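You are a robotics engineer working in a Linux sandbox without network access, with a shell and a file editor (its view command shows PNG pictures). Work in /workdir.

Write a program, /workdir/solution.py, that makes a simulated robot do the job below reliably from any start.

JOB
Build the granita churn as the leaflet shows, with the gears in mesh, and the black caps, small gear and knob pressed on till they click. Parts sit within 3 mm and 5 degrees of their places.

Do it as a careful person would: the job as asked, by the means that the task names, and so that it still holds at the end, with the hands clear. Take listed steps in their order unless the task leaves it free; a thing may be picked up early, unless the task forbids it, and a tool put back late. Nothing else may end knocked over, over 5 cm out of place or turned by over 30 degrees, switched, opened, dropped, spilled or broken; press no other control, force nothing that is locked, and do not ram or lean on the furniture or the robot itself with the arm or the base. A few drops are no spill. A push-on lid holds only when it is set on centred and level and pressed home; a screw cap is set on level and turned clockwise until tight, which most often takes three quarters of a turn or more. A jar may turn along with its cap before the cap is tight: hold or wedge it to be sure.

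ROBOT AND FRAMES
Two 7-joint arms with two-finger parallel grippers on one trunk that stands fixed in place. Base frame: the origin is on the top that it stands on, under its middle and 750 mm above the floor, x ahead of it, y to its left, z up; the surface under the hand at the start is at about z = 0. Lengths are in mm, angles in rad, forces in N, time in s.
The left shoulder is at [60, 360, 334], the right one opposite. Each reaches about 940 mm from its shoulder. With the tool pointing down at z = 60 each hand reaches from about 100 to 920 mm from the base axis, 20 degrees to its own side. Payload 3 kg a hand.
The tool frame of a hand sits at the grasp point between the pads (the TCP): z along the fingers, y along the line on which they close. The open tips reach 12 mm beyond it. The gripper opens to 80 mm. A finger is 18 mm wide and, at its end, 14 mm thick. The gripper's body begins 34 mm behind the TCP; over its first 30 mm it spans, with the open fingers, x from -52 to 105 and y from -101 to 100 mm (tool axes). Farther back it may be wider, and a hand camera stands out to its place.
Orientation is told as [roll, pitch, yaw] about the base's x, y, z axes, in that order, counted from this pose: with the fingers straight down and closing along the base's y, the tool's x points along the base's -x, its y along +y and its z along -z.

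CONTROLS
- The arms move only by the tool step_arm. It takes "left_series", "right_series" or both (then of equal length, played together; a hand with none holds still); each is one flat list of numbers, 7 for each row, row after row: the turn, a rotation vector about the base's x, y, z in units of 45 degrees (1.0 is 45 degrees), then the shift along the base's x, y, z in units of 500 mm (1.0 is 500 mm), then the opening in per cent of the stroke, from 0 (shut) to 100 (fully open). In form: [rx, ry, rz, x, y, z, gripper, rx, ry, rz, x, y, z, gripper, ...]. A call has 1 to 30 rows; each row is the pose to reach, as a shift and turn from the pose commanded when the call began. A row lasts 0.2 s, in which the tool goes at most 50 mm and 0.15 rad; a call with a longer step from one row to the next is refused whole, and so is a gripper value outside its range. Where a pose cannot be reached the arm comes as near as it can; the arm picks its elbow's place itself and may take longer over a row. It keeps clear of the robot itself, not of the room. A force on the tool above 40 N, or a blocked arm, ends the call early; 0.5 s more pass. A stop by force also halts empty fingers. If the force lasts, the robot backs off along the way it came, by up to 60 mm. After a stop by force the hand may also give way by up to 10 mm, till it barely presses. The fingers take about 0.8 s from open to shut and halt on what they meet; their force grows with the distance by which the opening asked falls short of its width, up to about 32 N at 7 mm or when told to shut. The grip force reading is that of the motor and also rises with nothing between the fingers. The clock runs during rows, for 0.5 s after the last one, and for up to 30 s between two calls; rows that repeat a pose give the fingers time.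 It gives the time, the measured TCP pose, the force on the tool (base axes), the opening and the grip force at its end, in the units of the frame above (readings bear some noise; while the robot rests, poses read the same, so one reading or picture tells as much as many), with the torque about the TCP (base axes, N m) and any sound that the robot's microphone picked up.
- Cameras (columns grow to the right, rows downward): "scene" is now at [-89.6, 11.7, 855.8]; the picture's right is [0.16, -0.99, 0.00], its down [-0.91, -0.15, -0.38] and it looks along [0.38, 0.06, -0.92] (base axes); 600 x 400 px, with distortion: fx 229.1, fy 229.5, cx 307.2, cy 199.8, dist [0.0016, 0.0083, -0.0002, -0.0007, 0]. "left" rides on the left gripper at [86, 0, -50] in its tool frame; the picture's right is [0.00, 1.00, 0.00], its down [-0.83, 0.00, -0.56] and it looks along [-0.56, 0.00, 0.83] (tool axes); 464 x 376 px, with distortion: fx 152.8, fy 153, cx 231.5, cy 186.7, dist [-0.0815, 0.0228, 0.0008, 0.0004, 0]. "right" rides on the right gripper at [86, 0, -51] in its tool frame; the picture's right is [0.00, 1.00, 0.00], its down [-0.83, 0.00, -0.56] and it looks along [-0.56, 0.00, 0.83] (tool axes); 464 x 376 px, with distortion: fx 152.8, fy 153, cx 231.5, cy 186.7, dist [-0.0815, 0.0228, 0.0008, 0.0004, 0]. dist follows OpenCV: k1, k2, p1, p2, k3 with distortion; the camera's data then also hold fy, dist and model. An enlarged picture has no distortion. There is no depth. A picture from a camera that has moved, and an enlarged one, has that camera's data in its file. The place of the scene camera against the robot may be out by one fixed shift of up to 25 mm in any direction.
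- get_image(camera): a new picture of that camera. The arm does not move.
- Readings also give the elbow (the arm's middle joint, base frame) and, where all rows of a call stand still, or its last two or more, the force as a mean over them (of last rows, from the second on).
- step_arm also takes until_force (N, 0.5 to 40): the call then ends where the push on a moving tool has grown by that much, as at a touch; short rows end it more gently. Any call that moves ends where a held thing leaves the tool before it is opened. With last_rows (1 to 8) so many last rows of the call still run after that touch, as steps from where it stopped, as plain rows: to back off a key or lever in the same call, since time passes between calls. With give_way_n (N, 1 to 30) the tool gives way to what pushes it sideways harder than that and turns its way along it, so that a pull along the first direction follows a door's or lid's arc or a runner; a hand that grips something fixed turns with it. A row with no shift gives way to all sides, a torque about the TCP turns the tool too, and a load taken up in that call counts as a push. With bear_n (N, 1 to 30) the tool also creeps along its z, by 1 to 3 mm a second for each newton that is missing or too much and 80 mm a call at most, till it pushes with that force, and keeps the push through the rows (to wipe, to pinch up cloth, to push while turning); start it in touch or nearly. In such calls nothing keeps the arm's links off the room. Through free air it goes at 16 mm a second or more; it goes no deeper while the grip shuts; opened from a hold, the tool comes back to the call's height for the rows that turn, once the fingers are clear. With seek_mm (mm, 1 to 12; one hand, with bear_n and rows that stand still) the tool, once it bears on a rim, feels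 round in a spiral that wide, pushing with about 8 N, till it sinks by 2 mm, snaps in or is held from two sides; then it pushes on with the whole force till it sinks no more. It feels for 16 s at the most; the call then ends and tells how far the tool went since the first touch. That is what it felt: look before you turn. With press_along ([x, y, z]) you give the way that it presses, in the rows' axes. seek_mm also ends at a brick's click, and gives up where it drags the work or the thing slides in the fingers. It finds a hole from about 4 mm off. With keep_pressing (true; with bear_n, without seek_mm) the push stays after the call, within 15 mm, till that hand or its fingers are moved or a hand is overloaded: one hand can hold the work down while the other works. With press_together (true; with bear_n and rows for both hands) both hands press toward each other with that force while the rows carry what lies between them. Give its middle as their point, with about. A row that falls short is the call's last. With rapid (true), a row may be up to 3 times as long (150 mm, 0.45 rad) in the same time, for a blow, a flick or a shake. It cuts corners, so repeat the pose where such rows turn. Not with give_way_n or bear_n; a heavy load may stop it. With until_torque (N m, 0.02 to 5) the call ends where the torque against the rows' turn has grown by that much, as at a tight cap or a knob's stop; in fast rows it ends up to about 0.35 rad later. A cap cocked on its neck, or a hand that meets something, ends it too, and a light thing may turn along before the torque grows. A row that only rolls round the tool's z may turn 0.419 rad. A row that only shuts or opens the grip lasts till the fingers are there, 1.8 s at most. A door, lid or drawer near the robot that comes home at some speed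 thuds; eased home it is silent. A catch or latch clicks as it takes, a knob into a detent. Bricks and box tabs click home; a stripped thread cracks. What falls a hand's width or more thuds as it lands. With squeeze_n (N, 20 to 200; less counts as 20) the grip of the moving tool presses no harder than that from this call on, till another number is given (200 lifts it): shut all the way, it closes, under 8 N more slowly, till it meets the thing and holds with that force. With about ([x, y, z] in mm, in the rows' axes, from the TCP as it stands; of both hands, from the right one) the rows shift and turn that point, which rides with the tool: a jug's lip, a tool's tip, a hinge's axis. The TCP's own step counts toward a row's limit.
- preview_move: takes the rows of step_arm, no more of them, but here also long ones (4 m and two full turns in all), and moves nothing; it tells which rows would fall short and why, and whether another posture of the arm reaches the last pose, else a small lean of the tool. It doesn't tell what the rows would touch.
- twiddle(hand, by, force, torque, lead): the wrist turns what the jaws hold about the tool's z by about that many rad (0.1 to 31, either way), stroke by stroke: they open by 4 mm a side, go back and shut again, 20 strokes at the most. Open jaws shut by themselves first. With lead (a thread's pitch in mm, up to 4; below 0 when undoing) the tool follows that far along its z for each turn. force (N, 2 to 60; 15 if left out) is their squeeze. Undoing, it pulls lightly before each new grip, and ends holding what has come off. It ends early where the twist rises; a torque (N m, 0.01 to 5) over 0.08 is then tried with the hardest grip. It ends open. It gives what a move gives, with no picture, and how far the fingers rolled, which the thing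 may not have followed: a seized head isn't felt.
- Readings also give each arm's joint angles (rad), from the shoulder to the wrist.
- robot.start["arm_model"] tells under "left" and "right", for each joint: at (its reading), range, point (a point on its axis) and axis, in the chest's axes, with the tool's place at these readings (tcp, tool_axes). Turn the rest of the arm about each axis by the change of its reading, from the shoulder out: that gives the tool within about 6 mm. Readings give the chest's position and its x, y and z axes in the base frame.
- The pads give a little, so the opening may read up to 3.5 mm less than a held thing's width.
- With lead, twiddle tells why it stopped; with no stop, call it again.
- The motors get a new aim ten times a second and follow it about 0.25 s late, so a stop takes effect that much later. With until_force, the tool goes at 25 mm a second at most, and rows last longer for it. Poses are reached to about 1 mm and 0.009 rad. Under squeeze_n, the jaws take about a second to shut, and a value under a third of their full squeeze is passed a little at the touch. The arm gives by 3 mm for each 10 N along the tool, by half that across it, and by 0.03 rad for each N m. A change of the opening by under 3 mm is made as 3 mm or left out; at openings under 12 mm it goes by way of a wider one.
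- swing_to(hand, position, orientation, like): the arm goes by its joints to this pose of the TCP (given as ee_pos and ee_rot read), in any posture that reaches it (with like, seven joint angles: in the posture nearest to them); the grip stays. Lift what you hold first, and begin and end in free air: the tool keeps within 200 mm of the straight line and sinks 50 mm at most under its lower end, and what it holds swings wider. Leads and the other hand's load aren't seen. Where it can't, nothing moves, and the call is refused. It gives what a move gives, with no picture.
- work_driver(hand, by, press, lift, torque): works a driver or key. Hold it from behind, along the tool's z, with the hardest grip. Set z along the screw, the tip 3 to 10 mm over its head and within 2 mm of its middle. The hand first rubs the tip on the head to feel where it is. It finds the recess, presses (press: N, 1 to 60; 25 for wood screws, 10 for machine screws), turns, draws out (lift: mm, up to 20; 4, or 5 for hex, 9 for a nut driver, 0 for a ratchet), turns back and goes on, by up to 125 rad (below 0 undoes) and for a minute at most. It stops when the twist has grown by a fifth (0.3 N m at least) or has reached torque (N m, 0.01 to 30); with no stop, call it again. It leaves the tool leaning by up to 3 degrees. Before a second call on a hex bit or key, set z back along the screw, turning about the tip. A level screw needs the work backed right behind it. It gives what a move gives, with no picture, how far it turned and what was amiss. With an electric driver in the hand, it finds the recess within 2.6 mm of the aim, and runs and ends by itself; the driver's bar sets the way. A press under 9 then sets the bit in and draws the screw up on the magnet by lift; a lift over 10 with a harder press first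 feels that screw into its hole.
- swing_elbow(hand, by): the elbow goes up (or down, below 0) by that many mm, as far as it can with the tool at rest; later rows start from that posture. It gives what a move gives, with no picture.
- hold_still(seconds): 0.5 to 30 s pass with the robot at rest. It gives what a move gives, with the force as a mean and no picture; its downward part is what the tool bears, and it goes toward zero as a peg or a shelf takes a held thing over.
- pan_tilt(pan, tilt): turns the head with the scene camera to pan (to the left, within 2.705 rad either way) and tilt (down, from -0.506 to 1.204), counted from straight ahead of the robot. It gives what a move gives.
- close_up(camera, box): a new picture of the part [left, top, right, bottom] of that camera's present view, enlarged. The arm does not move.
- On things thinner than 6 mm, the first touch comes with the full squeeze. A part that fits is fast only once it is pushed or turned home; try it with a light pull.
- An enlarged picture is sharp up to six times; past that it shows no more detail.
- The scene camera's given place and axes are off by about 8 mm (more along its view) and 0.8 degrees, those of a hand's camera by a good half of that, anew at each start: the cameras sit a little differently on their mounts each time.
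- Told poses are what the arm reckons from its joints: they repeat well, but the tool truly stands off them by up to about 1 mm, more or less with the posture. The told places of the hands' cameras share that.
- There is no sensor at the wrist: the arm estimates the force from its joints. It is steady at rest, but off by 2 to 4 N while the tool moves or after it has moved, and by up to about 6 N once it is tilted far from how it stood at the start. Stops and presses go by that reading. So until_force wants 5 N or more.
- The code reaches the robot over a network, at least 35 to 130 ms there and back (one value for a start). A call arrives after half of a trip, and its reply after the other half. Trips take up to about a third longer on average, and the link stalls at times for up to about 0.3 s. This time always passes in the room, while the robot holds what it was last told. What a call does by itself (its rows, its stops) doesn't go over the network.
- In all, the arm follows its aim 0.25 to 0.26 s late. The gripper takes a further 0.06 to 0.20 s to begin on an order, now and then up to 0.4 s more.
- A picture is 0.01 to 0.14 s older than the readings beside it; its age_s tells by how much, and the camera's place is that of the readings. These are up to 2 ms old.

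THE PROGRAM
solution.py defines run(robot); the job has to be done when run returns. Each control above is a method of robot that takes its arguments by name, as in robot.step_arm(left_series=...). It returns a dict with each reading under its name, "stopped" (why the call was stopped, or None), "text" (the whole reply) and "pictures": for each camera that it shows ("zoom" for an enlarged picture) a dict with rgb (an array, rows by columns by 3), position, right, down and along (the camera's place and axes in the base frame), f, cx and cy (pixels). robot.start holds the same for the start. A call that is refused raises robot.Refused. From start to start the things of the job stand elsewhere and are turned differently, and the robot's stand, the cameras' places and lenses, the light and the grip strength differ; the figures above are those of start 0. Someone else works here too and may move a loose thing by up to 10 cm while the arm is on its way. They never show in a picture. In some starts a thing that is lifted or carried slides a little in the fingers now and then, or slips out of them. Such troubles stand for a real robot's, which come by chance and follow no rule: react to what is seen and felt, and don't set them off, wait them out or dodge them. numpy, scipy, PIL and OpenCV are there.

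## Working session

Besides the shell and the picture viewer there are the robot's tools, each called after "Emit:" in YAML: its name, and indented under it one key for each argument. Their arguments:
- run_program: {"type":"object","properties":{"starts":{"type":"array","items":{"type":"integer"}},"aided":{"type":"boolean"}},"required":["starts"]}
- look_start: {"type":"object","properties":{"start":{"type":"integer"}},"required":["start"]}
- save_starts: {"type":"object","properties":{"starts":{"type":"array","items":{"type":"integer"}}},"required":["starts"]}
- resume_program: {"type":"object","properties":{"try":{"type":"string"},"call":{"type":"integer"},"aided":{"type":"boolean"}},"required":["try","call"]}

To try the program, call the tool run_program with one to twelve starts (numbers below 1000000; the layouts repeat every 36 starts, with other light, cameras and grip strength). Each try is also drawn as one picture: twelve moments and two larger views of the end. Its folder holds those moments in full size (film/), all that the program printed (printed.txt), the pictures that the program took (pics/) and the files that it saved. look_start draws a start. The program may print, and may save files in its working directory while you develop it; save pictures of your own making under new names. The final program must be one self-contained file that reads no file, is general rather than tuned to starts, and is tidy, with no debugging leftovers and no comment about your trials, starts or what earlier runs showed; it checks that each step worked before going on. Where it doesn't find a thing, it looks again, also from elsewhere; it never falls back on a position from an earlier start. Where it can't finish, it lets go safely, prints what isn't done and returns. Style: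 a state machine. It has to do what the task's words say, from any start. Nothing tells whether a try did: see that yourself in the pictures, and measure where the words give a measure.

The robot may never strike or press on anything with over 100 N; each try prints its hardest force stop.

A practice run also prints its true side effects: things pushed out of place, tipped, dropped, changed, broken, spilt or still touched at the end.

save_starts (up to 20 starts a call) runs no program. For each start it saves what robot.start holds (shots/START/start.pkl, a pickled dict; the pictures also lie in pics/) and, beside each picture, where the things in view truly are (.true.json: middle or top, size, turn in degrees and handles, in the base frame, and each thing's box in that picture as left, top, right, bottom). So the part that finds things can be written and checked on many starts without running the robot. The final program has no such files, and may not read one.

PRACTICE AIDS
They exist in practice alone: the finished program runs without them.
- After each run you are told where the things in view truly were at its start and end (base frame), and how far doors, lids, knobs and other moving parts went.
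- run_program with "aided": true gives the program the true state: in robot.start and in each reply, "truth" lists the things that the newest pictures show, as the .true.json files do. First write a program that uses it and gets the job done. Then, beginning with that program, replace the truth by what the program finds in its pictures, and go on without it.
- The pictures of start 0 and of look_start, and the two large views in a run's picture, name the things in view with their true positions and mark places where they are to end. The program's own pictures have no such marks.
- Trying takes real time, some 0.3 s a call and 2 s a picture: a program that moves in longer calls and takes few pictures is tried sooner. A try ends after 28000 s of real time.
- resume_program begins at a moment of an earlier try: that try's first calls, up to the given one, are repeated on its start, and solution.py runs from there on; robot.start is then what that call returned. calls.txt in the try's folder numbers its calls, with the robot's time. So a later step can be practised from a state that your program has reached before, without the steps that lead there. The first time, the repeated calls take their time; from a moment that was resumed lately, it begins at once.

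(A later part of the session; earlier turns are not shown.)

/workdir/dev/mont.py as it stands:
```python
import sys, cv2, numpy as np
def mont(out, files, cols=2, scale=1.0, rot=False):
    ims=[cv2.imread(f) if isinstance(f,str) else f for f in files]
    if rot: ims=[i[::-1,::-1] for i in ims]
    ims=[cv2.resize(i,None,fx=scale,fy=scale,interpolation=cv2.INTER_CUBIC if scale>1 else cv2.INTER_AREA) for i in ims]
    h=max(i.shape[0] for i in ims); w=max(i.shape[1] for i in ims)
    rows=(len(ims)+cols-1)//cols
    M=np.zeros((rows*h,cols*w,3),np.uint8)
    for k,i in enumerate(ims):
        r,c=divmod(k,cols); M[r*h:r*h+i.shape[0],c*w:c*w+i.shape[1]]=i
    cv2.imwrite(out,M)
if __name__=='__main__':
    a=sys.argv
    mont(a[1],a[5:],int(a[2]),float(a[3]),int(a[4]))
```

```bash
cd /workdir && grep -nE "STATE (tug|make_room|seek|inspect)|TROUBLE|NEW (gear b)|plan bridge|identify|HELD|settle|thud" runs/050_start247/log.txt | sed -n '/plan bridge/,$p' | cut -c1-250 | head -50; ls runs/050_start247/dbg | tail -12
```

```text
446: 487.1      plan bridge right cost 12.08 grasp 30 3.5 fetch 10.51 [ 243. -441.   13.    0.    0.  102.] bring 1.56 [ 375. -200.   13.    0.    0.  180.] cpu 13.0
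452: 509.7      settle [-0.52  0.84  0.03] at [ 232.38 -386.35  -77.79] 0.93
456: 516.7      settle [-0.01 -0.72 -0.06] at [ 231.67 -386.49  -77.86] 0.93
465: 525.1 TROUBLE the right arm found no clear way
468: 525.1      plan bridge right cost 12.08 grasp 30 3.5 fetch 10.51 [ 243. -441.   13.    0.    0.  102.] bring 1.75 [ 367. -193.   13.    0.   -0. -150.] cpu 3.3
483: 598.4      HELD off gear bridge [ 0.9  0.2 -2.7] tilt 3 0
492: 606.8      plan bridge right cost 2.97 grasp 30 0.5 fetch 1.61 [ 322. -219.   15.    0.   11.   30.] bring 1.36 [ 424. -403.  155.    0.   11.  -89.] cpu 0.4
496: 613.4      NEW gear bridge [321.0, -220.0, 13.0] 30.0 0 was [[232, -387, 13]]
497: 613.4      settle [ 2.32 -0.09  0.22] at [ 322.05 -218.92   30.22] 0.96
501: 619.1      settle [-0.35  0.06 -0.01] at [ 321.72 -219.04   30.21] 0.95
510: 628.2    swing r   -> [413.0, -200.3, 212.4] F [0.5, -1.4, 0.4] gap 0.0 stopped (right hand): the held thing left the tool {'heard': 'thud'}
511: 628.2 TROUBLE the right hand has lost its load
516: 629.3 STATE seek 7 bridge calls 407
519: 631.9      NEW gear bridge [430.0, -223.0, 10.0] 30.0 127 was [[232, -387, 13], [321, -220, 13]]
536: 638.5 STATE inspect 7 bridge calls 414
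555: 659.1      identify bridge 3 0.73 (0, 'PROPPED', array([ 428.57, -219.46,   12.01,   50.78,    0.12, -150.05])) mine [ 426.9 -216.5   15.1] true [430.0, -223.0, 10.0] yaw 30.0 tilt 127 z [-10.0, 30.0]
557: 659.1      plan bridge left cost 7.46 grasp 8 6.1 fetch 6.24 [ 387. -221.   29.  -13.  -26.  -45.] bring 0.92 [ 357. -199.   26.    0.   23.  105.] cpu 3.2
563: 676.0      settle [-0.08 -0.54  0.15] at [ 428.37 -218.95 -149.9 ] 0.74
567: 681.9      settle [0.03 0.41 0.14] at [ 428.55 -219.32 -149.75] 0.76
572: 687.2 TROUBLE the fingers did not close on the bridge as they should
580: 691.7 STATE seek 7 bridge calls 439
600: 702.6 STATE inspect 7 bridge calls 447
617: 715.8      identify bridge 3 0.7 (0, 'PROPPED', array([ 426.41, -213.51,   15.84,  130.79,    0.13,   30.04])) mine [ 428.1 -216.3   12.3] true [430.0, -223.0, 10.0] yaw 30.0 tilt 127 z [-10.0, 30.0]
619: 715.8 STATE make_room 7 bridge calls 453
621: 715.8 TROUBLE there is no clear way to take the bridge
624: 715.8 STATE make_room 7 bridge calls 453
626: 715.8 TROUBLE there is no clear way to take the bridge
629: 715.8 STATE make_room 7 bridge calls 453
631: 715.8 TROUBLE there is no clear way to take the bridge
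634: 715.8 STATE make_room 7 bridge calls 453
636: 715.8 TROUBLE there is no clear way to take the bridge
639: 715.8 STATE make_room 7 bridge calls 453
641: 715.8 TROUBLE there is no clear way to take the bridge
0613.4_123_approach.jpg
0619.1_124_grasp.jpg
0622.9_125_grasp.jpg
0625.5_126_carry.jpg
0659.1_127_inspect.jpg
0659.1_128_inspect.jpg
0659.1_129_inspect.jpg
0676.0_130_approach.jpg
0681.9_131_grasp.jpg
0715.8_132_inspect.jpg
0715.8_133_inspect.jpg
0715.8_134_inspect.jpg
```

```bash
cd /workdir && cat src/h_survey.py | sed -n 1,200p; sed -n '/def bridge_shape/,/^def [a-z_]*cap/p' src/c_parts.py; sed -n '/def lid_shape/,/^def bridge/p' src/c_parts.py
```

```text
# ---------------------------------------------------------------- finding the parts on the bench

LIKELY, FOUND, SURE = 0.28, 0.45, 0.75  # merits


def paint_map(views, paint, level):
    """For each cell of the bench, the share of the views that show the paint at that height over it."""
    points = np.concatenate([BENCH, np.full(BENCH.shape[:2] + (1,), level)], -1)
    total, count = np.zeros((2,) + BENCH.shape[:2], np.float32)
    for view in views:
        pixels = view.project(points)
        seen = view.contains(pixels)
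        total[seen] += sample(view.likeness(paint), pixels[seen])
        count += seen
    return total / (count + 0.5)


def proposals(rest, views, count):
    """The likeliest poses of a part, judged by its paint alone."""
    share = paint_map(views, rest.shape.paint, rest.level)
    yaws = np.arange(0, rest.alike, 0.2 if rest.radius < 60 else 0.1) if rest.alike > 1 else [0.0]
    scores = np.array([rest.response(share, yaw) for yaw in yaws])
    best, poses = scores.max(0), []
    while len(poses) < count and best.max() > 0.08:
        cell = np.unravel_index(best.argmax(), best.shape)
        poses.append(standing(*BENCH[cell], 0, yaws[scores[:, cell[0], cell[1]].argmax()]))
        best[norm(BENCH - BENCH[cell]) < np.clip(1.3 * rest.radius, 20, 42)] = 0
    return poses


def merit(shape, pose, views):
    """0 to 1: how well the two best views bear a pose out."""
    marks = sorted(support * np.sqrt(max(paint, 0)) * min(1.0, 1.5 * shown)
                   for support, paint, shown in (evidence(shape, pose, view) for view in views))
    return float(np.mean(marks[-2:])) if marks else 0.0


def settle(rest, spot, views, span=8.0, turned=True):
    """Fits a part that lies within `span` of a spot and may be `turned`; returns the true spot and its merit."""
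    shape, middle = rest.shape, carry(spot, rest.shape.skin.mean(0))
    views = sorted((view for view in views if view.contains(view.project(middle), 8)),
                   key=lambda view: norm(origin(view.pose) - middle))[:4]
    if not views:
        return spot, 0.0
    freedom = np.array([span, span, 0, 0, 0, min(0.25, 1.2 * span / rest.radius) * (rest.alike > 1)])
    spot = fit(shape, search(shape, spot, views, freedom), views, freedom, (4, 3, 2, 2))[0]
    if turned and 0 < rest.alike < 1 and views[0].pixel_size(middle) < 0.8:
        freedom = np.array([1, 1, 0, 0, 0, rest.alike / 2])
        spot = fit(shape, search(shape, spot, views, freedom, 1.5), views, freedom, (3, 2, 2))[0]
    yaws = np.arange(0.0, rest.period - 0.01, rest.alike) if rest.period and turned else [0.0]
    spots = [spot @ turn(Z * yaw) for yaw in yaws]
    if len(spots) == 2:
        spots[1] = fit(shape, search(shape, spots[1], views, freedom / 2), views, freedom, (4, 3, 2, 2))[0]
    merits = [merit(shape, each, views) for each in spots]
    return spots[np.argmax(merits)], max(merits)


def candidates(rests, views, count):
    """The (merit, rest, spot) at which a part may lie in one of the `rests`, the best first."""
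    found = [(mark, rest, spot) for rest in rests
             for spot, mark in (settle(rest, guess, views) for guess in proposals(rest, views, count + 4))]
    return sorted(found, key=lambda each: -each[0])


def paint_poses(shape, views, near, reach):
    """A dozen poses, of any tilt and within `reach` of a point, that fill the space where all views show the paint.

    The shape's origin is in its middle. Many random poses each climb to a better one.
    """
    dice, count, radius = np.random.default_rng(0), 400, norm(shape.skin).max()
    pitch, low = max(min(5, radius / 10), reach / 45, 2), np.r_[near[:2] - reach - radius, 0]
    across, up = np.arange(0, 2 * (reach + radius), pitch), np.arange(0, 200, pitch)
    cells = low + np.stack(np.meshgrid(across, across, up, indexing='ij'), -1)
    filled, seen = np.ones(cells.shape[:3]), 0
    for view in views:
        pixels = view.project(cells)
        filled *= np.where(view.contains(pixels), sample(cv2.blur(view.likeness(shape.paint), (5, 5)), pixels), 0.5)
        seen = seen + view.contains(pixels)
    filled = ndimage.gaussian_filter(filled ** (1.5 / len(views)) * (seen > 1), 0.7)
    cloud = dice.uniform(-1, 1, (6000, 3)) * (np.abs(shape.skin).max(0) + 18)
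    apart = cKDTree(shape.skin).query(cloud)[0] * np.sign(shape.distance(cloud))
    inner, outer = dice.choice(shape.skin, 70), cloud[(min(6, radius / 4) < apart) & (apart < min(18, 0.7 * radius))][:90]

    def score(turns, places):
        within, around = (points @ turns.transpose(0, 2, 1) + places[:, None] for points in (inner, outer))
        paint = [ndimage.map_coordinates(filled, (points - low).T / pitch, order=1).mean(0) for points in (within, around)]
        return paint[0] - 0.6 * paint[1] + np.minimum(within[..., 2].min(1), 0) / 30

    odds = ndimage.gaussian_filter(filled, radius / 3 / pitch).ravel().astype(float) ** 3 + 1e-12
    places = dice.choice(cells.reshape(-1, 3), count, p=odds / odds.sum())
    turns, marks = Rotation.from_quat(dice.normal(size=(count, 4))).as_matrix(), np.full(count, -np.inf)
    for size in np.geomspace(0.5, 0.04, 70):
        new_turns = Rotation.from_rotvec(dice.normal(0, size, (count, 3))).as_matrix() @ turns
        new_places = places + dice.normal(0, size * radius / 2, (count, 3))
        better = (new_marks := score(new_turns, new_places)) > marks
        turns[better], places[better], marks[better] = new_turns[better], new_places[better], new_marks[better]
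    poses, skins = [], []
    for index in marks.argsort()[::-1]:
        pose = shift(*places[index])
        pose[:3, :3] = turns[index]
        if len(poses) < 12 and all(skin.query(carry(pose, inner))[0].max() > radius / 7 + 2 for skin in skins):
            poses.append(pose)
            skins.append(cKDTree(carry(pose, shape.skin)))
    return poses


def locate(kind, views, near, reach, guesses=()):
    """The merit and the pose of a part that lies anyhow within `reach` of a point; `guesses` are more poses to try."""
    last, dice = kind.rests[-1], np.random.default_rng(0)
    out = norm(kind.shape.skin[:, :2])
    bulk = kind.shape.skin[out > 0.7 * out.max(), 2]
    middle = shift(z=(bulk.min() + bulk.max()) / 2)
    shape, flips = last.shape.moved(inverse(last.pose @ middle)), [turn(axis * PI) for axis in (0 * Z, X, Y, Z)]
    freedom = np.repeat([norm(shape.skin).max() / 3, 0.4], 3)
    widest = max(4, freedom[0] / 2 / np.mean([view.pixel_size(near) for view in views]))

    def refined(start, first_reach=widest):
        pose = fit(shape, start, views, freedom, np.geomspace(first_reach, 2, 6).round())[0]
        return merit(shape, pose, views), pose

    def edges_found(pose):
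        return sum((evidence(shape, pose, view)[0] - 0.4) * edge_count(shape, pose, [view]) for view in views)

    starts = [guess @ middle for guess in guesses] + paint_poses(shape, views, near, reach)
    found = [refined(start @ flip) for start in starts for flip in flips[:2]]
    for attempt in range(45):
        found.sort(key=lambda each: -each[0])
        found.append(refined(nudged(found[attempt % 3][1], dice.normal(size=6) * freedom / dice.uniform(2, 6))))
    starts = [max(found, key=lambda each: each[0])[1] @ flip for flip in flips]
    if kind is LARGE_GEAR:
        starts = [crank_turned(start @ inverse(middle), views) @ middle for start in starts]
    mark, pose = max((refined(start, 4) for start in starts), key=lambda each: edges_found(each[1]))
    return mark, pose @ inverse(middle)


def anyhow(kind, views, near, reach, guesses=()):
    """What locate() finds, as (merit, rest, spot); so free a fit has to earn more merit."""
    mark, pose = locate(kind, views, near, reach, guesses)
    frames = [(rest, pose @ turn(Z * yaw) @ inverse(rest.pose))
              for rest in kind.rests for yaw in spins(kind.period or PI / 90)]
    rest, frame = min(frames, key=lambda each: tilt_of(each[1]))
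    spot = standing(*origin(frame)[:2], 0, yaw_of(frame))
    if np.abs(carry(frame, rest.shape.skin) - carry(spot, rest.shape.skin)).max() > 3:
        return mark - 0.1, rest.propped(inverse(spot) @ frame), spot
    spot, mark = settle(rest, spot, views, 3)
    return mark, rest, spot


def identify(lead, views):
    """The (merit, rest, spot) that best explains close views of what was taken for the part `lead`."""
    kind, near, found = lead.kind, lead.skin.mean(0), [(0.0, None, None)]
    for rest in kind.rests:
        turns = np.arange(0, rest.alike, 0.4) if rest.alike > 1 and rest.radius < 25 else [0.0]
        for guess in proposals(rest, views, 2):
            if norm((origin(guess) - near)[:2]) < 10 + rest.radius:
                found += [(mark, rest, spot) for spot, mark in (settle(rest, guess @ turn(Z * yaw), views) for yaw in turns)]
    if len(views) > 1 and max(each[0] for each in found) < SURE:
        found.append(anyhow(kind, views, near, 35, [lead.pose]))
    return max(found, key=lambda each: each[0])


def pin_mark(pose, view):
    """0 to 1: how well a view bears out the crank pin of a large gear in this pose."""
    points, normals, expected = visible_edges(CRANK_PIN, pose, view, 3.0)
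    if len(points) < 8:
        return 0.0
    pixels, image = view.project(carry(pose, points)), view.blurred(1.0)
    edges = edge_strength(sample(image, pixels + normals) - sample(image, pixels - normals), expected).mean()
    return edges * (0.3 + sample(view.likeness(GREY), view.project(carry(pose, CRANK_PIN.skin))).mean())


def crank_turned(pose, views):
    """The large gear's pose after the turn that brings its crank pin to where the views show one."""
    yaws = wrap(np.arange(0, 2 * PI, 0.02))
    marks = np.array([np.mean([pin_mark(pose @ turn(Z * yaw), view) for view in views]) for yaw in yaws])
    return pose @ turn(Z * yaws[np.argmax(marks - 0.1 * np.minimum(np.abs(yaws), 0.5))])


def overlap(a, b):
    return a.shape.distance(carry(inverse(a.pose), b.skin)).min() < -2


def badge_side(pose, views):
    """Above 0 if the stand's yellow badge shows on the pose's -y side, below 0 if on the other; 0 if unseen."""
    vote = 0.0
    for side, view in itertools.product((1, -1), views):
        points = carry(pose, [(x, -74 * side, 43 + z) for x in (-8, 0, 8) for z in (-8, 0, 8)])
        facing = unit(origin(view.pose) - points[4]) @ pose[:3, 1] * -side
        if facing > 0.15 and view.shows(points).all():
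            yellow, teal = (sample(view.likeness(paint), view.project(points)).mean() for paint in (YELLOW, TEAL))
            vote += side * facing * (2 * yellow - teal)
    return vote


# ---------------------------------------------------------------- mapping everything else

def level_warp(view, z):
    """The homography from (x, y) at the height z to the view's pixels."""
def bridge_shape():
    """The axle of the large gear stands on +x."""
    shape, top = Shape(TEAL), BRIDGE_THICKNESS
    shape.rounded_block((-99.2, -15.05, 0), (99.2, 15.05, top - 0.2), 0.0)
    shape.bare()
    for x, radius in ((0, 5.8), (POST_X, 4.5), (-POST_X, 4.5)):
        shape.ring((x, 0, top - 0.2), radius)
    shape.turned([(8.05, top - 0.2), (8.05, top + 0.9), (4, top + 0.9), (4, 23.5), (2.8, 25.3)], AXLE_X, plain=(0, 3))
    return shape


def cap_shape():
def lid_shape():
    shape = Shape(WHITE)
    shape.turned([(44, 7), (44, 10.3), (14, 10.3), (14, 27)])
    shape.ring((0, 0, 27), 5.6)
    shape.ring((0, 0, 0), 37)
    shape.cone(0, 0, 37, 0, 39.3, 7)
    return shape


def bridge_shape():
```

```bash
cd /workdir && python3 dev/mont.py /tmp/a.png 3 0.8 0 runs/050_start247/dbg/0659.1_12[789]* runs/050_start247/dbg/0715.8_13* ; sed -n 460,482p runs/050_start247/log.txt | grep -v "fit fit\|edges" | cut -c1-220
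```

```text
 521.4 STATE carry 7 bridge calls 364
 523.0    step_ r (3, [0.0, 0.0, 35.4], 0)  -> [243.1, -440.2, 48.9] F [-1.4, -0.9, 0.6] gap 29.5  
 525.1    step_ r (5, [64.2, -28.9, 94.4], 0)  -> [306.7, -468.8, 142.6] F [-2.3, -0.9, -0.6] gap 29.5  
 525.1 TROUBLE the right arm found no clear way
 525.1 STATE recover 7 bridge calls 367
 525.1 STATE route 7 bridge calls 367
 525.1      plan bridge right cost 12.08 grasp 30 3.5 fetch 10.51 [ 243. -441.   13.    0.    0.  102.] bring 1.75 [ 367. -193.   13.    0.   -0. -150.] cpu 3.3
 525.1 STATE carry 7 bridge calls 367
 525.1    REFUSED swing_to it found no way there; nothing moved [   2. -737.  150.] [ 0.06 -0.07 -2.02  2.59 -2.41 -0.16 -0.36]
 568.3    step_ r (30, [-71.5, -172.9, 11.3], 0)  -> [235.6, -641.9, 154.4] F [0.4, -0.1, 1.4] gap 29.5  
 575.0    step_ r (30, [-207.9, -94.5, -3.1], 0)  -> [27.8, -736.6, 150.9] F [1.5, -2.3, -0.4] gap 29.5  
 576.2    step_ r (3, [-25.4, -0.3, -1.2], 0)  -> [2.5, -736.5, 149.7] F [1.7, -0.2, 0.1] gap 29.5  
 576.2    REFUSED swing_to it found no way there; nothing moved [ 280. -812.  219.] [ 0.16 -0.14 -1.4   2.54 -1.54  0.22 -1.42]
 583.1    step_ r (30, [125.3, -67.1, 29.2], 0)  -> [128.2, -803.8, 179.2] F [0.4, -1.4, -0.2] gap 29.4  
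 589.8    step_ r (30, [124.0, -12.7, 32.7], 0)  -> [252.0, -816.7, 211.9] F [2.0, -0.7, 0.7] gap 29.4  
 591.8    step_ r (7, [27.8, 5.2, 7.1], 0)  -> [279.1, -811.3, 219.0] F [1.0, -0.3, 1.3] gap 29.4  
 594.6    swing r   -> [499.4, -616.4, 276.1] F [0.2, -0.4, -0.5] gap 29.4  
 596.9    swing r   -> [500.1, -230.6, 318.8] F [-0.6, -1.3, 2.7] gap 29.4  
 598.4    swing r   -> [367.6, -192.7, 142.7] F [0.5, -0.1, 1.8] gap 29.4  
 598.4 STATE set_down 7 bridge calls 384
```

View /tmp/a.png

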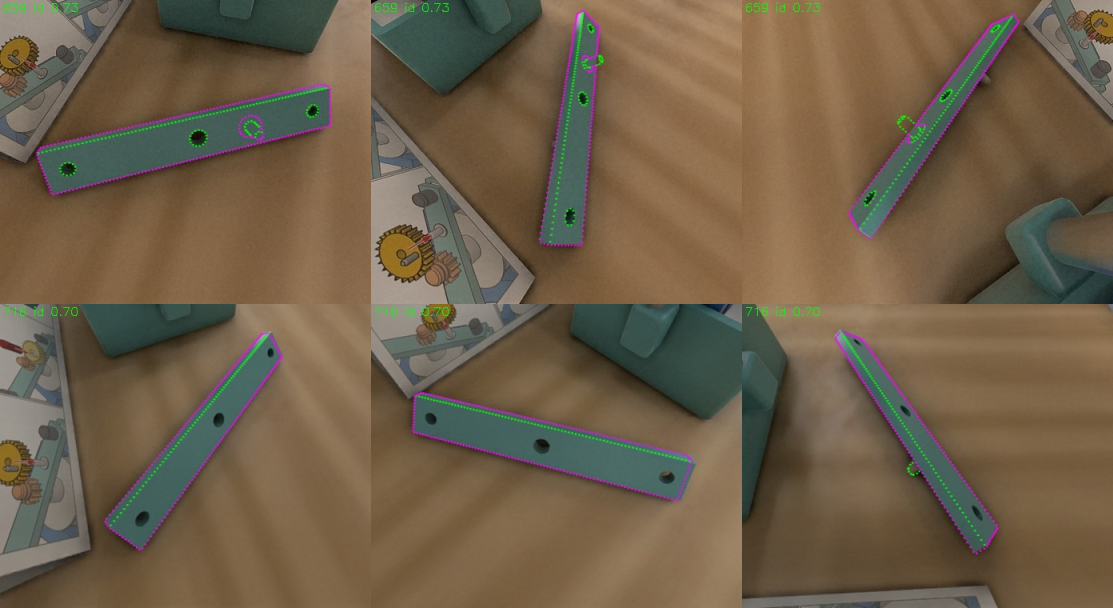

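Emit:
run_program:
  starts: [218,219,220,221,223,224,225]
  aided: true

```text
start 218: the program ran to its end; ended at 1012 s after 754 calls; force stops 0; side effects: none; picture: runs/051_start218/film.png
truly, at the start (base frame, mm): churn stand middle [355.0, -149.0, 82.0], turned -89.0 degrees; chiller pack middle [583.0, 131.0, 47.0], turned -162.0 degrees; chiller pack middle [252.0, 112.0, 47.0], turned -174.0 degrees; chiller pack middle [503.0, -194.0, 47.0], turned -83.0 degrees; chiller pack middle [491.0, -90.0, 47.0], turned -114.0 degrees; freezing can middle [366.0, 80.0, 53.0], turned 109.0 degrees; churn paddle middle [362.0, -325.0, 75.0], turned -174.0 degrees; can lid middle [151.0, 10.0, 14.0], turned 65.0 degrees; gear bridge middle [140.0, -188.0, 13.0], turned -116.0 degrees; large gear middle [380.0, -441.0, 13.0], turned -98.0 degrees; locking cap middle [244.0, -215.0, 9.0], turned 105.0 degrees; locking cap middle [288.0, -333.0, 9.0], turned -85.0 degrees; small gear middle [260.0, -534.0, 11.0], turned -143.0 degrees; crank knob middle [271.0, -458.0, 9.0], turned -35.0 degrees; leaflet middle [632.0, -129.0, 133.0], turned -90.0 degrees; granita pot middle [280.0, -715.0, 28.0], turned -90.0 degrees
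truly, at the end (base frame, mm): churn stand middle [355.0, -149.0, 82.0], turned -89.0 degrees; chiller pack middle [354.0, -92.0, 59.0], turned -179.0 degrees; chiller pack middle [357.0, -204.0, 59.0], turned -179.0 degrees; chiller pack middle [301.0, -149.0, 59.0], turned 91.0 degrees; chiller pack middle [412.0, -147.0, 59.0], turned 91.0 degrees; freezing can middle [356.0, -148.0, 65.0], turned 172.0 degrees; can lid middle [357.0, -148.0, 124.0], turned 50.0 degrees; gear bridge middle [357.0, -148.0, 153.0], turned -89.0 degrees; large gear middle [358.0, -184.0, 164.0], turned -92.0 degrees; locking cap middle [354.0, -64.0, 159.0], turned -62.0 degrees; locking cap middle [358.0, -233.0, 159.0], turned 81.0 degrees; small gear middle [357.0, -149.0, 162.0], turned -86.0 degrees; crank knob middle [342.0, -184.0, 180.0], turned -103.0 degrees
carry: the right hand has lost its load
grasp: the small gear is not where it was
carry: the right hand has lost its load
The churn is built.
real 675 cpu 128 MB 673

start 219: the program ran to its end; ended at 798 s after 624 calls; force stops 0; side effects: none; picture: runs/051_start219/film.png
truly, at the start (base frame, mm): churn stand middle [436.0, -65.0, 82.0], turned 92.0 degrees; chiller pack middle [195.0, -202.0, 47.0], turned -117.0 degrees; chiller pack middle [441.0, 244.0, 47.0], turned 119.0 degrees; chiller pack middle [482.0, 113.0, 47.0], turned -91.0 degrees; chiller pack middle [162.0, 228.0, 47.0], turned 171.0 degrees; freezing can middle [405.0, 110.0, 53.0], turned -87.0 degrees; churn paddle middle [450.0, -308.0, 75.0], turned -38.0 degrees; can lid middle [179.0, 139.0, 14.0], turned 80.0 degrees; gear bridge middle [234.0, 9.0, 13.0], turned 21.0 degrees; large gear middle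 [332.0, -331.0, 13.0], turned 40.0 degrees; locking cap middle [235.0, -271.0, 9.0], turned -131.0 degrees; locking cap middle [81.0, -233.0, 9.0], turned -87.0 degrees; small gear middle [250.0, -213.0, 11.0], turned -88.0 degrees; crank knob middle [214.0, -126.0, 9.0], turned 100.0 degrees; leaflet middle [632.0, -80.0, 133.0], turned -90.0 degrees; granita pot middle [280.0, -665.0, 28.0], turned -90.0 degrees
truly, at the end (base frame, mm): churn stand middle [436.0, -65.0, 82.0], turned 92.0 degrees; chiller pack middle [379.0, -67.0, 59.0], turned -87.0 degrees; chiller pack middle [433.0, -9.0, 59.0], turned -178.0 degrees; chiller pack middle [491.0, -64.0, 59.0], turned -88.0 degrees; chiller pack middle [437.0, -122.0, 59.0], turned 2.0 degrees; freezing can middle [436.0, -65.0, 65.0], turned -68.0 degrees; churn paddle middle [436.0, -66.0, 91.0], turned -88.0 degrees; can lid middle [436.0, -66.0, 124.0], turned 68.0 degrees; gear bridge middle [435.0, -66.0, 153.0], turned 92.0 degrees; large gear middle [434.0, -29.0, 164.0], turned 90.0 degrees; locking cap middle [432.0, 20.0, 159.0], turned 3.0 degrees; locking cap middle [438.0, -150.0, 159.0], turned -84.0 degrees; small gear middle [436.0, -66.0, 162.0], turned 94.0 degrees; crank knob middle [449.0, -29.0, 180.0], turned -50.0 degrees
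The churn is built.
real 564 cpu 95 MB 867

start 220: the program ran to its end; ended at 751 s after 473 calls; force stops 0; side effects: none; picture: runs/051_start220/film.png
truly, at the start (base frame, mm): churn stand middle [305.0, -58.0, 82.0], turned -91.0 degrees; chiller pack middle [49.0, 161.0, 47.0], turned -62.0 degrees; chiller pack middle [310.0, 252.0, 47.0], turned 159.0 degrees; chiller pack middle [538.0, 258.0, 47.0], turned 154.0 degrees; chiller pack middle [430.0, 167.0, 47.0], turned 103.0 degrees; freezing can middle [316.0, 152.0, 53.0], turned -162.0 degrees; churn paddle middle [417.0, -343.0, 75.0], turned -179.0 degrees; can lid middle [156.0, 198.0, 14.0], turned -66.0 degrees; gear bridge middle [176.0, -67.0, 13.0], turned -87.0 degrees; large gear middle [430.0, -176.0, 13.0], turned 172.0 degrees; locking cap middle [250.0, -246.0, 9.0], turned -64.0 degrees; locking cap middle [236.0, -306.0, 9.0], turned 8.0 degrees; small gear middle [111.0, 100.0, 11.0], turned -159.0 degrees; crank knob middle [159.0, -213.0, 9.0], turned 173.0 degrees; leaflet middle [582.0, -80.0, 133.0], turned -90.0 degrees; press spindle middle [375.0, 335.0, 31.0], turned -90.0 degrees
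truly, at the end (base frame, mm): churn stand middle [305.0, -58.0, 82.0], turned -91.0 degrees; chiller pack middle [307.0, -2.0, 59.0], turned 179.0 degrees; chiller pack middle [363.0, -60.0, 59.0], turned 89.0 degrees; chiller pack middle [305.0, -114.0, 59.0], turned -2.0 degrees; chiller pack middle [249.0, -56.0, 59.0], turned 89.0 degrees; freezing can middle [306.0, -58.0, 65.0], turned 32.0 degrees; churn paddle middle [306.0, -59.0, 91.0], turned 179.0 degrees; can lid middle [306.0, -58.0, 124.0], turned 56.0 degrees; gear bridge middle [348.0, -380.0, 10.0], turned 99.0 degrees; large gear middle [430.0, -176.0, 13.0], turned 172.0 degrees; locking cap middle [250.0, -246.0, 9.0], turned -64.0 degrees; locking cap middle [236.0, -306.0, 9.0], turned 8.0 degrees; small gear middle [111.0, 100.0, 11.0], turned -159.0 degrees; crank knob middle [159.0, -213.0, 9.0], turned 173.0 degrees
approach: the right arm found no clear way
carry: the left arm found no clear way
carry: the left arm found no clear way
carry: the left hand has lost its load
trim_margins: there is no clear way to take the bridge
trim_margins: there is no clear way to take the bridge
trim_margins: there is no clear way to take the bridge
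trim_margins: there is no clear way to take the bridge
trim_margins: there is no clear way to take the bridge
Not done: bridge, cap, cap, small gear, large gear, knob
real 602 cpu 175 MB 927

start 221: the program ran to its end; ended at 1008 s after 713 calls; force stops 0; side effects: none; picture: runs/051_start221/film.png
truly, at the start (base frame, mm): churn stand middle [411.0, 3.0, 82.0], turned -110.0 degrees; chiller pack middle [412.0, 161.0, 47.0], turned -164.0 degrees; chiller pack middle [267.0, 331.0, 47.0], turned -34.0 degrees; chiller pack middle [184.0, 250.0, 47.0], turned -100.0 degrees; chiller pack middle [403.0, 371.0, 47.0], turned 153.0 degrees; freezing can middle [452.0, 258.0, 53.0], turned -128.0 degrees; churn paddle middle [365.0, -291.0, 75.0], turned 28.0 degrees; can lid middle [304.0, 217.0, 14.0], turned -3.0 degrees; gear bridge middle [265.0, 18.0, 13.0], turned -90.0 degrees; large gear middle [168.0, 82.0, 13.0], turned 47.0 degrees; locking cap middle [262.0, -314.0, 9.0], turned -159.0 degrees; locking cap middle [137.0, -276.0, 9.0], turned -134.0 degrees; small gear middle [81.0, -97.0, 11.0], turned 135.0 degrees; crank knob middle [256.0, -215.0, 9.0], turned -159.0 degrees; leaflet middle [632.0, 20.0, 133.0], turned -90.0 degrees; press spindle middle [425.0, 435.0, 31.0], turned -90.0 degrees
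truly, at the end (base frame, mm): churn stand middle [411.0, 3.0, 82.0], turned -110.0 degrees; chiller pack middle [358.0, 22.0, 59.0], turned -109.0 degrees; chiller pack middle [465.0, -15.0, 59.0], turned -109.0 degrees; chiller pack middle [431.0, 56.0, 59.0], turned -19.0 degrees; chiller pack middle [392.0, -50.0, 59.0], turned -20.0 degrees; freezing can middle [412.0, 2.0, 65.0], turned 139.0 degrees; churn paddle middle [412.0, 4.0, 91.0], turned 160.0 degrees; can lid middle [412.0, 4.0, 124.0], turned -52.0 degrees; gear bridge middle [412.0, 4.0, 153.0], turned -110.0 degrees; large gear middle [400.0, -31.0, 164.0], turned -110.0 degrees; locking cap middle [383.0, -77.0, 159.0], turned 122.0 degrees; locking cap middle [440.0, 83.0, 159.0], turned -49.0 degrees; small gear middle [412.0, 4.0, 162.0], turned -171.0 degrees; crank knob middle [385.0, -25.0, 180.0], turned 34.0 degrees
grasp: the knob is not where it was
The churn is built.
real 672 cpu 118 MB 863

start 223: the program ran to its end; ended at 1917 s after 898 calls; force stops 0; side effects: gc bridge is still touched; picture: runs/051_start223/film.png
truly, at the start (base frame, mm): churn stand middle [354.0, -223.0, 82.0], turned -92.0 degrees; chiller pack middle [305.0, -30.0, 47.0], turned 54.0 degrees; chiller pack middle [234.0, 105.0, 47.0], turned -120.0 degrees; chiller pack middle [311.0, 176.0, 47.0], turned -5.0 degrees; chiller pack middle [512.0, 113.0, 47.0], turned -171.0 degrees; freezing can middle [408.0, 24.0, 53.0], turned -80.0 degrees; churn paddle middle [371.0, -536.0, 75.0], turned -179.0 degrees; can lid middle [103.0, -92.0, 14.0], turned -12.0 degrees; gear bridge middle [236.0, -213.0, 13.0], turned -90.0 degrees; large gear middle [128.0, -220.0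, 13.0], turned 25.0 degrees; locking cap middle [347.0, -466.0, 9.0], turned -25.0 degrees; small gear middle [356.0, -356.0, 11.0], turned 61.0 degrees; crank knob middle [275.0, -412.0, 9.0], turned -9.0 degrees; leaflet middle [574.0, -187.0, 133.0], turned -90.0 degrees; press spindle middle [425.0, 235.0, 31.0], turned -90.0 degrees; handwheel middle [515.0, 260.0, 9.0], turned -90.0 degrees
truly, at the end (base frame, mm): churn stand middle [354.0, -223.0, 82.0], turned -92.0 degrees; chiller pack middle [298.0, -221.0, 59.0], turned 88.0 degrees; chiller pack middle [411.0, -224.0, 59.0], turned -93.0 degrees; chiller pack middle [356.0, -167.0, 59.0], turned 178.0 degrees; chiller pack middle [352.0, -279.0, 59.0], turned -1.0 degrees; freezing can middle [353.0, -224.0, 65.0], turned 24.0 degrees; can lid middle [353.0, -224.0, 124.0], turned 165.0 degrees; gear bridge middle [354.0, -259.0, 178.0], turned 87.0 degrees; large gear middle [128.0, -220.0, 13.0], turned 25.0 degrees; locking cap middle [347.0, -466.0, 9.0], turned -25.0 degrees; locking cap middle [129.0, -528.0, 9.0], turned -70.0 degrees; small gear middle [356.0, -356.0, 11.0], turned 61.0 degrees; crank knob middle [275.0, -412.0, 9.0], turned -9.0 degrees; leaflet middle [574.0, -187.0, 133.0], turned -90.0 degrees
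lower: the bridge did not go in
lower: the bridge did not go in
lower: the bridge did not go in
lower: the bridge did not go in
lower: the bridge did not go in
lower: the bridge did not go in
lower: the bridge did not go in
lower: the bridge did not go in
lower: the bridge did not go in
lower: the bridge did not go in
lower: the bridge did not go in
lower: the bridge did not go in
lower: the bridge did not go in
lower: the bridge did not go in
lower: the bridge did not go in
lower: the bridge did not go in
Traceback (most recent call last):
  File "/workdir/src/f_hand.py", line 113, in slide
    return all(self.rows(np.outer(np.arange(1, min(30, count - done) + 1), step), **options)
  File "/workdir/src/f_hand.py", line 113, in <genexpr>
    return all(self.rows(np.outer(np.arange(1, min(30, count - done) + 1), step), **options)
               ~~~~~~~~~^^^^^^^^^^^^^^^^^^^^^^^^^^^^^^^^^^^^^^^^^^^^^^^^^^^^^^^^^^^^^^^^^^^^
  File "/workdir/src/f_hand.py", line 104, in rows
    reading = self.note(self.robot.step_arm(**self.series(steps), **options))
                        ~~~~~~~~~~~~~~~~~~~^^^^^^^^^^^^^^^^^^^^^^^^^^^^^^^^^
  File "/workdir/dev/debug.py", line 45, in call
    if time.time()-T0>1500: raise Watchdog()
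                            ^^^^^^^^^^^^^^^^
debug.Watchdog
real 1504 cpu 74 MB 950

start 224: the program ran to its end; ended at 857 s after 663 calls; force stops 0; side effects: none; picture: runs/051_start224/film.png
truly, at the start (base frame, mm): churn stand middle [407.0, -56.0, 82.0], turned 165.0 degrees; chiller pack middle [343.0, 285.0, 47.0], turned -135.0 degrees; chiller pack middle [198.0, 293.0, 47.0], turned -117.0 degrees; chiller pack middle [281.0, 87.0, 47.0], turned -170.0 degrees; chiller pack middle [421.0, 243.0, 47.0], turned 91.0 degrees; freezing can middle [398.0, 119.0, 53.0], turned 107.0 degrees; churn paddle middle [465.0, -275.0, 75.0], turned -176.0 degrees; can lid middle [171.0, 140.0, 14.0], turned 63.0 degrees; gear bridge middle [171.0, -35.0, 13.0], turned 100.0 degrees; large gear middle [510.0, -377.0, 13.0], turned -93.0 degrees; locking cap middle [67.0, -241.0, 9.0], turned 105.0 degrees; locking cap middle [298.0, -490.0, 9.0], turned 112.0 degrees; small gear middle [365.0, -198.0, 11.0], turned 150.0 degrees; crank knob middle [316.0, -266.0, 9.0], turned -71.0 degrees; leaflet middle [632.0, -80.0, 133.0], turned -90.0 degrees; granita pot middle [280.0, -665.0, 28.0], turned -90.0 degrees
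truly, at the end (base frame, mm): churn stand middle [407.0, -56.0, 82.0], turned 166.0 degrees; chiller pack middle [392.0, -111.0, 59.0], turned -13.0 degrees; chiller pack middle [461.0, -72.0, 59.0], turned 75.0 degrees; chiller pack middle [352.0, -43.0, 59.0], turned -104.0 degrees; chiller pack middle [421.0, -2.0, 59.0], turned 166.0 degrees; freezing can middle [407.0, -57.0, 65.0], turned 170.0 degrees; churn paddle middle [405.0, -56.0, 91.0], turned 76.0 degrees; can lid middle [406.0, -57.0, 124.0], turned -85.0 degrees; gear bridge middle [406.0, -57.0, 153.0], turned 165.0 degrees; large gear middle [370.0, -48.0, 164.0], turned 167.0 degrees; locking cap middle [489.0, -78.0, 159.0], turned -44.0 degrees; locking cap middle [325.0, -36.0, 159.0], turned -156.0 degrees; small gear middle [405.0, -56.0, 162.0], turned -76.0 degrees; crank knob middle [374.0, -33.0, 180.0], turned -77.0 degrees
grasp: the small gear is not where it was
The churn is built.
real 614 cpu 120 MB 856

start 225: the program ran to its end; ended at 788 s after 608 calls; force stops 0; side effects: none; picture: runs/051_start225/film.png
truly, at the start (base frame, mm): churn stand middle [410.0, 18.0, 82.0], turned -75.0 degrees; chiller pack middle [427.0, 297.0, 47.0], turned 116.0 degrees; chiller pack middle [138.0, 34.0, 47.0], turned -134.0 degrees; chiller pack middle [388.0, 213.0, 47.0], turned -82.0 degrees; chiller pack middle [451.0, 189.0, 47.0], turned -66.0 degrees; freezing can middle [549.0, 323.0, 53.0], turned 106.0 degrees; churn paddle middle [472.0, -339.0, 75.0], turned 69.0 degrees; can lid middle [132.0, 203.0, 14.0], turned 19.0 degrees; gear bridge middle [245.0, 0.0, 13.0], turned -68.0 degrees; large gear middle [415.0, -154.0, 13.0], turned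 13.0 degrees; locking cap middle [386.0, -329.0, 9.0], turned -118.0 degrees; locking cap middle [234.0, -194.0, 9.0], turned 52.0 degrees; small gear middle [232.0, -129.0, 11.0], turned 11.0 degrees; crank knob middle [88.0, -39.0, 9.0], turned -60.0 degrees; leaflet middle [622.0, 30.0, 133.0], turned -91.0 degrees; handwheel middle [515.0, 460.0, 9.0], turned -90.0 degrees
truly, at the end (base frame, mm): churn stand middle [410.0, 18.0, 82.0], turned -75.0 degrees; chiller pack middle [357.0, 5.0, 59.0], turned 105.0 degrees; chiller pack middle [397.0, 72.0, 59.0], turned -165.0 degrees; chiller pack middle [465.0, 33.0, 59.0], turned 105.0 degrees; chiller pack middle [425.0, -36.0, 59.0], turned 14.0 degrees; freezing can middle [411.0, 19.0, 65.0], turned -103.0 degrees; churn paddle middle [411.0, 19.0, 91.0], turned 105.0 degrees; can lid middle [411.0, 19.0, 124.0], turned 33.0 degrees; gear bridge middle [411.0, 19.0, 153.0], turned -75.0 degrees; large gear middle [421.0, -17.0, 164.0], turned -74.0 degrees; locking cap middle [432.0, -64.0, 159.0], turned 33.0 degrees; locking cap middle [389.0, 101.0, 159.0], turned -39.0 degrees; small gear middle [411.0, 19.0, 162.0], turned -74.0 degrees; crank knob middle [406.0, -21.0, 180.0], turned 40.0 degrees
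The churn is built.
real 541 cpu 79 MB 850
```

```bash
cd /workdir && grep -n "plan \(lid\|bridge\|paddle\|can\)\|local \(can\|paddle\|lid\)" runs/051_start223/log.txt | head -8 | cut -c1-260; N=$(grep -n "STATE insert 7" runs/051_start223/log.txt | head -1 | cut -d: -f1); sed -n "$((N-12)),$((N+62))p" runs/051_start223/log.txt | grep -v "edges" | cut -c1-330
```

```text
301: 293.1      plan can right cost 4.22 grasp 4 3.0 fetch 3.06 [ 428.  -11.  109.    0.   11. -150.] bring 1.16 [ 385. -195.  121.    0.   11.  -47.] cpu 0.9
358: 347.0      local can [-1.07 -0.19 12.37  0.    0.   45.  ] merit 1 mine [ 354.7 -221.1   64.6] true [354.0, -222.0, 65.0] yaw 21.0 tilt 0 z [12.0, 117.0]
360: 347.0      plan paddle right cost 1.23 grasp 10 0.5 fetch 0.56 [ 370. -536.  123.   -0.   11.  -44.] bring 0.67 [ 355. -222.  139.    0.   11.   43.] cpu 0.4
422: 394.6      local paddle [-1.2   0.54 16.66  0.    0.   90.2 ] merit 1 mine [ 355.3 -220.9   90.8] true [355.0, -222.0, 91.0] yaw -92.0 tilt 0 z [16.0, 165.0]
424: 394.6      plan lid left cost 2.66 grasp 27 1.0 fetch 1.22 [105. -90.  26.   0.  23.   0.] bring 1.14 [ 356. -222.  136.   -0.   23.  -62.] cpu 3.6
477: 444.0      local lid [ -1.41  -0.06 110.83   0.     0.    30.  ] merit 1 mine [ 354.8 -220.7  124.1] true [354.0, -222.0, 124.0] yaw -73.0 tilt 0 z [110.0, 137.0]
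479: 444.0      plan bridge right cost 8.9 grasp 30 7.0 fetch 8.1 [ 237. -122.   16.    0.   23.   89.] bring 0.51 [285.  77.  16.  -0.  23.  60.] cpu 4.2
512: 483.6      plan bridge left cost 1.58 grasp 30 0.0 fetch 0.09 [ 239.   -2.   13.    0.    0. -120.] bring 1.2 [ 355. -224.  154.    0.    0.  -92.] cpu 0.1
 501.6    step_ l (4, [-0.4, -0.4, -94.8], 42) {'until_force': 16.0} -> [248.1, 17.4, 48.4] F [-2.1, 0.1, 2.2] gap 41.9  
 501.6      settle [ 0.83 -0.06 -0.09] at [247.87  16.17  59.83] 0.53
 503.4    step_ l (6, [0.8, 0.5, -30.1], 42) {'until_force': 8.0} -> [248.9, 17.7, 18.7] F [-0.7, 0.7, 2.3] gap 41.9  
 504.4    step_ l (2, [-0.0, 0.2, -5.4], 42)  -> [248.8, 17.9, 12.8] F [-2.0, 0.5, 1.7] gap 41.9  
 505.5    step_ l (1, [0.0, 0.0, 0.0], 0)  -> [248.6, 17.9, 12.8] F [-2.4, 1.1, 1.4] gap 29.4  
 505.5      fit fit_load [-0.01 -0.09 -0.86  0.02  0.37  0.05] 0.57
 505.5 STATE carry 7 bridge calls 404
 506.8    step_ l (3, [0.0, 0.0, 35.5], 0)  -> [248.5, 18.5, 48.5] F [-0.7, -0.4, -1.2] gap 29.4  
 508.1    step_ l (4, [-0.2, -0.9, 94.8], 0)  -> [248.1, 16.7, 143.7] F [-1.0, 1.4, -0.9] gap 29.4  
 508.1      fit fit_load [ 0.23  0.03  0.28 -0.01 -0.6   0.05] 0.55
 512.1    swing l   -> [337.1, -146.2, 266.2] F [-2.0, 0.7, -0.1] gap 29.4  
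 514.4    swing l   -> [354.7, -223.8, 223.3] F [-1.7, 1.0, 0.7] gap 29.4  
 514.4 STATE insert 7 bridge calls 410
 514.4      NEW gear bridge [354.0, -255.0, 224.0] 88.0 0 was [[240, -160, 13], [236, -160, 143], [265, 44, 143], [265, 45, 13]]
 514.4      fit fit_load [-0.05 -0.1   0.11  0.06  0.37  0.05] 0.67
 514.4      fit sight_stand [ 0.2   0.08  0.02  0.    0.   -0.04] 0.99
 515.7    step_ l (2, [0.1, -0.3, -31.1], 0)  -> [355.0, -224.7, 192.6] F [-0.9, -0.3, 1.6] gap 29.4  
 516.4    step_ l (1, [-0.2, 0.6, -0.4], 0)  -> [354.7, -223.3, 191.5] F [-0.8, -0.3, 0.7] gap 29.4  
 517.2    step_ l (1, [0.1, -0.8, 0.7], 0)  -> [354.4, -224.5, 192.6] F [-0.7, 0.3, -0.1] gap 29.4  
 517.9    step_ l (1, [0.4, 0.4, -0.4], 0)  -> [355.5, -225.0, 192.4] F [-1.9, 0.0, -0.5] gap 29.4  
 517.9      NEW gear bridge [355.0, -256.0, 193.0] 88.0 0 was [[236, -160, 143], [265, 44, 143], [265, 45, 13], [354, -255, 224]]
 517.9      fit fit_load [-0.01  0.05  0.25 -0.05  0.22 -0.05] 0.65
 517.9      fit sight_stand [0.08 0.03 0.02 0.   0.   0.1 ] 0.99
 518.9    step_ l (1, [-0.6, 0.8, -11.4], 0)  -> [354.2, -223.4, 181.1] F [-0.1, 0.3, 0.6] gap 29.4  
 519.6    step_ l (1, [0.7, -0.8, -0.1], 0)  -> [355.1, -223.9, 180.7] F [-1.2, 0.5, 0.8] gap 29.4  
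 520.4    step_ l (1, [-0.2, -0.3, 0.3], 0)  -> [354.7, -224.7, 181.3] F [-0.9, 1.0, 0.3] gap 29.4  
 521.1    step_ l (1, [0.2, 0.5, -0.3], 0)  -> [355.3, -223.6, 181.0] F [-1.7, -0.4, -0.1] gap 29.4  
 521.1 STATE lower 7 bridge calls 422
 522.9    step_ l (8, [-0.0, -0.0, -12.0], 0) {'until_force': 7.0} -> [355.4, -224.3, 177.4] F [-1.3, -1.1, 1.3] gap 29.4 stopped in row 6 (left hand): TOUCH 
 524.2    step_ l (8, [-0.0, -0.0, -12.0], 0) {'until_force': 7.0} -> [355.7, -224.6, 177.4] F [-1.0, -1.4, 1.0] gap 29.4 stopped in row 4 (left hand): TOUCH 
 524.2      NEW gear bridge [355.0, -256.0, 178.0] 88.0 0 was 
 524.2      fit fit_load [-0.18 -0.05 -0.33  0.04 -0.36 -0.04] 0.69
 541.5    step_ l (3, [0.0, 0.0, 0.0], 0) {'bear_n': 12, 'seek_mm': 3, 'press_along': [0, 0, -1]} -> [354.9, -224.6, 177.5] F [-0.9, -2.2, 7.3] gap 29.4  {'the left tool went since the first touch': [-0.8, 0.3, 0.0]}
 542.8    step_ l (8, [-0.0, -0.0, -12.0], 0) {'until_force': 7.0} -> [354.7, -224.0, 177.4] F [-1.2, 0.0, 2.0] gap 29.4 stopped in row 4 (left hand): TOUCH 
 542.8      fit fit_load [-0.26 -0.06 -0.25  0.06 -0.27 -0.04] 0.66
 559.8    step_ l (3, [0.0, 0.0, 0.0], 0) {'bear_n': 12, 'seek_mm': 3, 'press_along': [0, 0, -1]} -> [356.1, -224.0, 177.6] F [-2.1, 0.9, 9.0] gap 29.4  {'the left tool went since the first touch': [1.0, -0.7, 0.1]}
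 561.2    step_ l (8, [-0.0, -0.0, -12.0], 0) {'until_force': 7.0} -> [357.1, -224.5, 177.5] F [-2.3, 0.3, 1.8] gap 29.4 stopped in row 4 (left hand): TOUCH 
 561.2      fit fit_load [-0.22 -0.07  0.2   0.07  0.19  0.01] 0.68
 578.4    step_ l (3, [0.0, 0.0, 0.0], 0) {'bear_n': 12, 'seek_mm': 3, 'press_along': [0, 0, -1]} -> [355.3, -225.3, 177.5] F [1.1, -0.6, 7.0] gap 29.4  {'the left tool went since the first touch': [-1.2, -0.7, 0.1]}
 579.7    step_ l (8, [-0.0, -0.0, -12.0], 0) {'until_force': 7.0} -> [354.4, -224.8, 177.7] F [-0.2, -0.3, 1.5] gap 29.4 stopped in row 4 (left hand): TOUCH 
 579.7      fit fit_load [-0.08 -0.06  0.05  0.04  0.06  0.01] 0.66
 597.0    step_ l (3, [0.0, 0.0, 0.0], 0) {'bear_n': 12, 'seek_mm': 3, 'press_along': [0, 0, -1]} -> [354.8, -224.6, 177.7] F [-2.9, 0.0, 7.7] gap 29.4  {'the left tool went since the first touch': [0.8, 0.1, 0.0]}
 598.3    step_ l (8, [-0.0, -0.0, -12.0], 0) {'until_force': 7.0} -> [355.6, -224.6, 177.5] F [-1.7, -0.4, 1.7] gap 29.4 stopped in row 4 (left hand): TOUCH 
 598.3      fit fit_load [-0.36  0.05 -0.21  0.01 -0.28 -0.07] 0.67
 598.3 TROUBLE the bridge did not go in
 598.3 STATE recover 7 bridge calls 437
 599.1    step_ l (1, [0.0, 0.0, 11.5], 0)  -> [356.5, -223.2, 188.3] F [-1.9, -0.1, -1.3] gap 29.4  
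 600.1    step_ l (2, [-1.7, -0.9, 35.2], 0)  -> [354.6, -224.8, 223.8] F [-0.1, -0.6, -2.0] gap 29.4  
 600.1 STATE route 7 bridge calls 439
 600.1      plan bridge left cost 1.51 grasp 30 0.0 fetch 0.08 [ 248.   18.   13.    0.    0. -120.] bring 1.46 [ 355. -225.  153.    0.    1.   88.] cpu 0.0
 600.1 STATE carry 7 bridge calls 439
 600.1      fit fit_load [ 0.14  0.07  0.42 -0.03  0.44 -0.03] 0.6
 601.0    swing l   -> [354.9, -226.0, 222.5] F [-1.9, 0.8, -0.1] gap 29.4  
 601.0 STATE insert 7 bridge calls 442
 601.0      fit fit_load [ 0.04 -0.05 -0.21  0.02 -0.2   0.03] 0.66
 601.0      fit sight_stand [-0.23 -0.02  0.01  0.    0.   -0.07] 0.95
 602.3    step_ l (2, [-0.2, 1.1, -30.3], 0)  -> [354.8, -224.3, 192.7] F [-0.9, -0.4, 0.6] gap 29.4  
 603.0    step_ l (1, [-0.1, -0.6, -0.5], 0)  -> [354.6, -225.4, 192.6] F [-1.4, 1.2, 0.1] gap 29.4  
 603.8    step_ l (1, [0.1, 0.5, -0.4], 0)  -> [354.6, -224.3, 191.9] F [-1.3, -0.2, -0.4] gap 29.4  
 604.5    step_ l (1, [0.1, -0.6, 0.3], 0)  -> [354.7, -224.4, 191.9] F [-1.3, -0.2, -0.4] gap 29.4  
 604.5      fit fit_load [ 0.1  -0.06  0.44  0.03  0.42 -0.01] 0.68
 604.5      fit sight_stand [0.19 0.04 0.   0.   0.   0.07] 1.0
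 605.5    step_ l (1, [-0.1, -0.6, -10.8], 0)  -> [354.0, -225.4, 181.0] F [-0.3, 0.4, 0.7] gap 29.4  
 606.3    step_ l (1, [0.6, 0.4, 0.1], 0)  -> [355.3, -225.8, 182.1] F [-1.0, -0.3, 0.8] gap 29.4  
 607.0    step_ l (1, [-0.7, 0.8, -1.0], 0)  -> [354.6, -224.1, 180.4] F [-1.5, -0.4, 1.2] gap 29.4  
 607.8    step_ l (1, [0.0, -0.9, 0.7], 0)  -> [354.3, -225.1, 181.5] F [-0.8, -0.2, 0.0] gap 29.4  
 607.8 STATE lower 7 bridge calls 454
 609.6    step_ l (8, [-0.0, -0.0, -12.0], 0) {'until_force': 7.0} -> [354.9, -225.8, 177.5] F [-2.1, -0.3, 1.9] gap 29.4 stopped in row 6 (left hand): TOUCH 
 611.0    step_ l (8, [-0.0, -0.0, -12.0], 0) {'until_force': 7.0} -> [354.6, -225.9, 177.5] F [-1.0, 0.6, 0.8] gap 29.4 stopped in row 4 (left hand): TOUCH 
 611.0      fit fit_load [-0.03 -0.05 -0.3   0.01 -0.33 -0.02] 0.62
 628.3    step_ l (3, [0.0, 0.0, 0.0], 0) {'bear_n': 12, 'seek_mm': 3, 'press_along': [0, 0, -1]} -> [355.1, -227.3, 177.6] F [-0.1, 2.7, 7.0] gap 29.4  {'the left tool went since the first touch': [0.3, -1.2, 0.0]}
```

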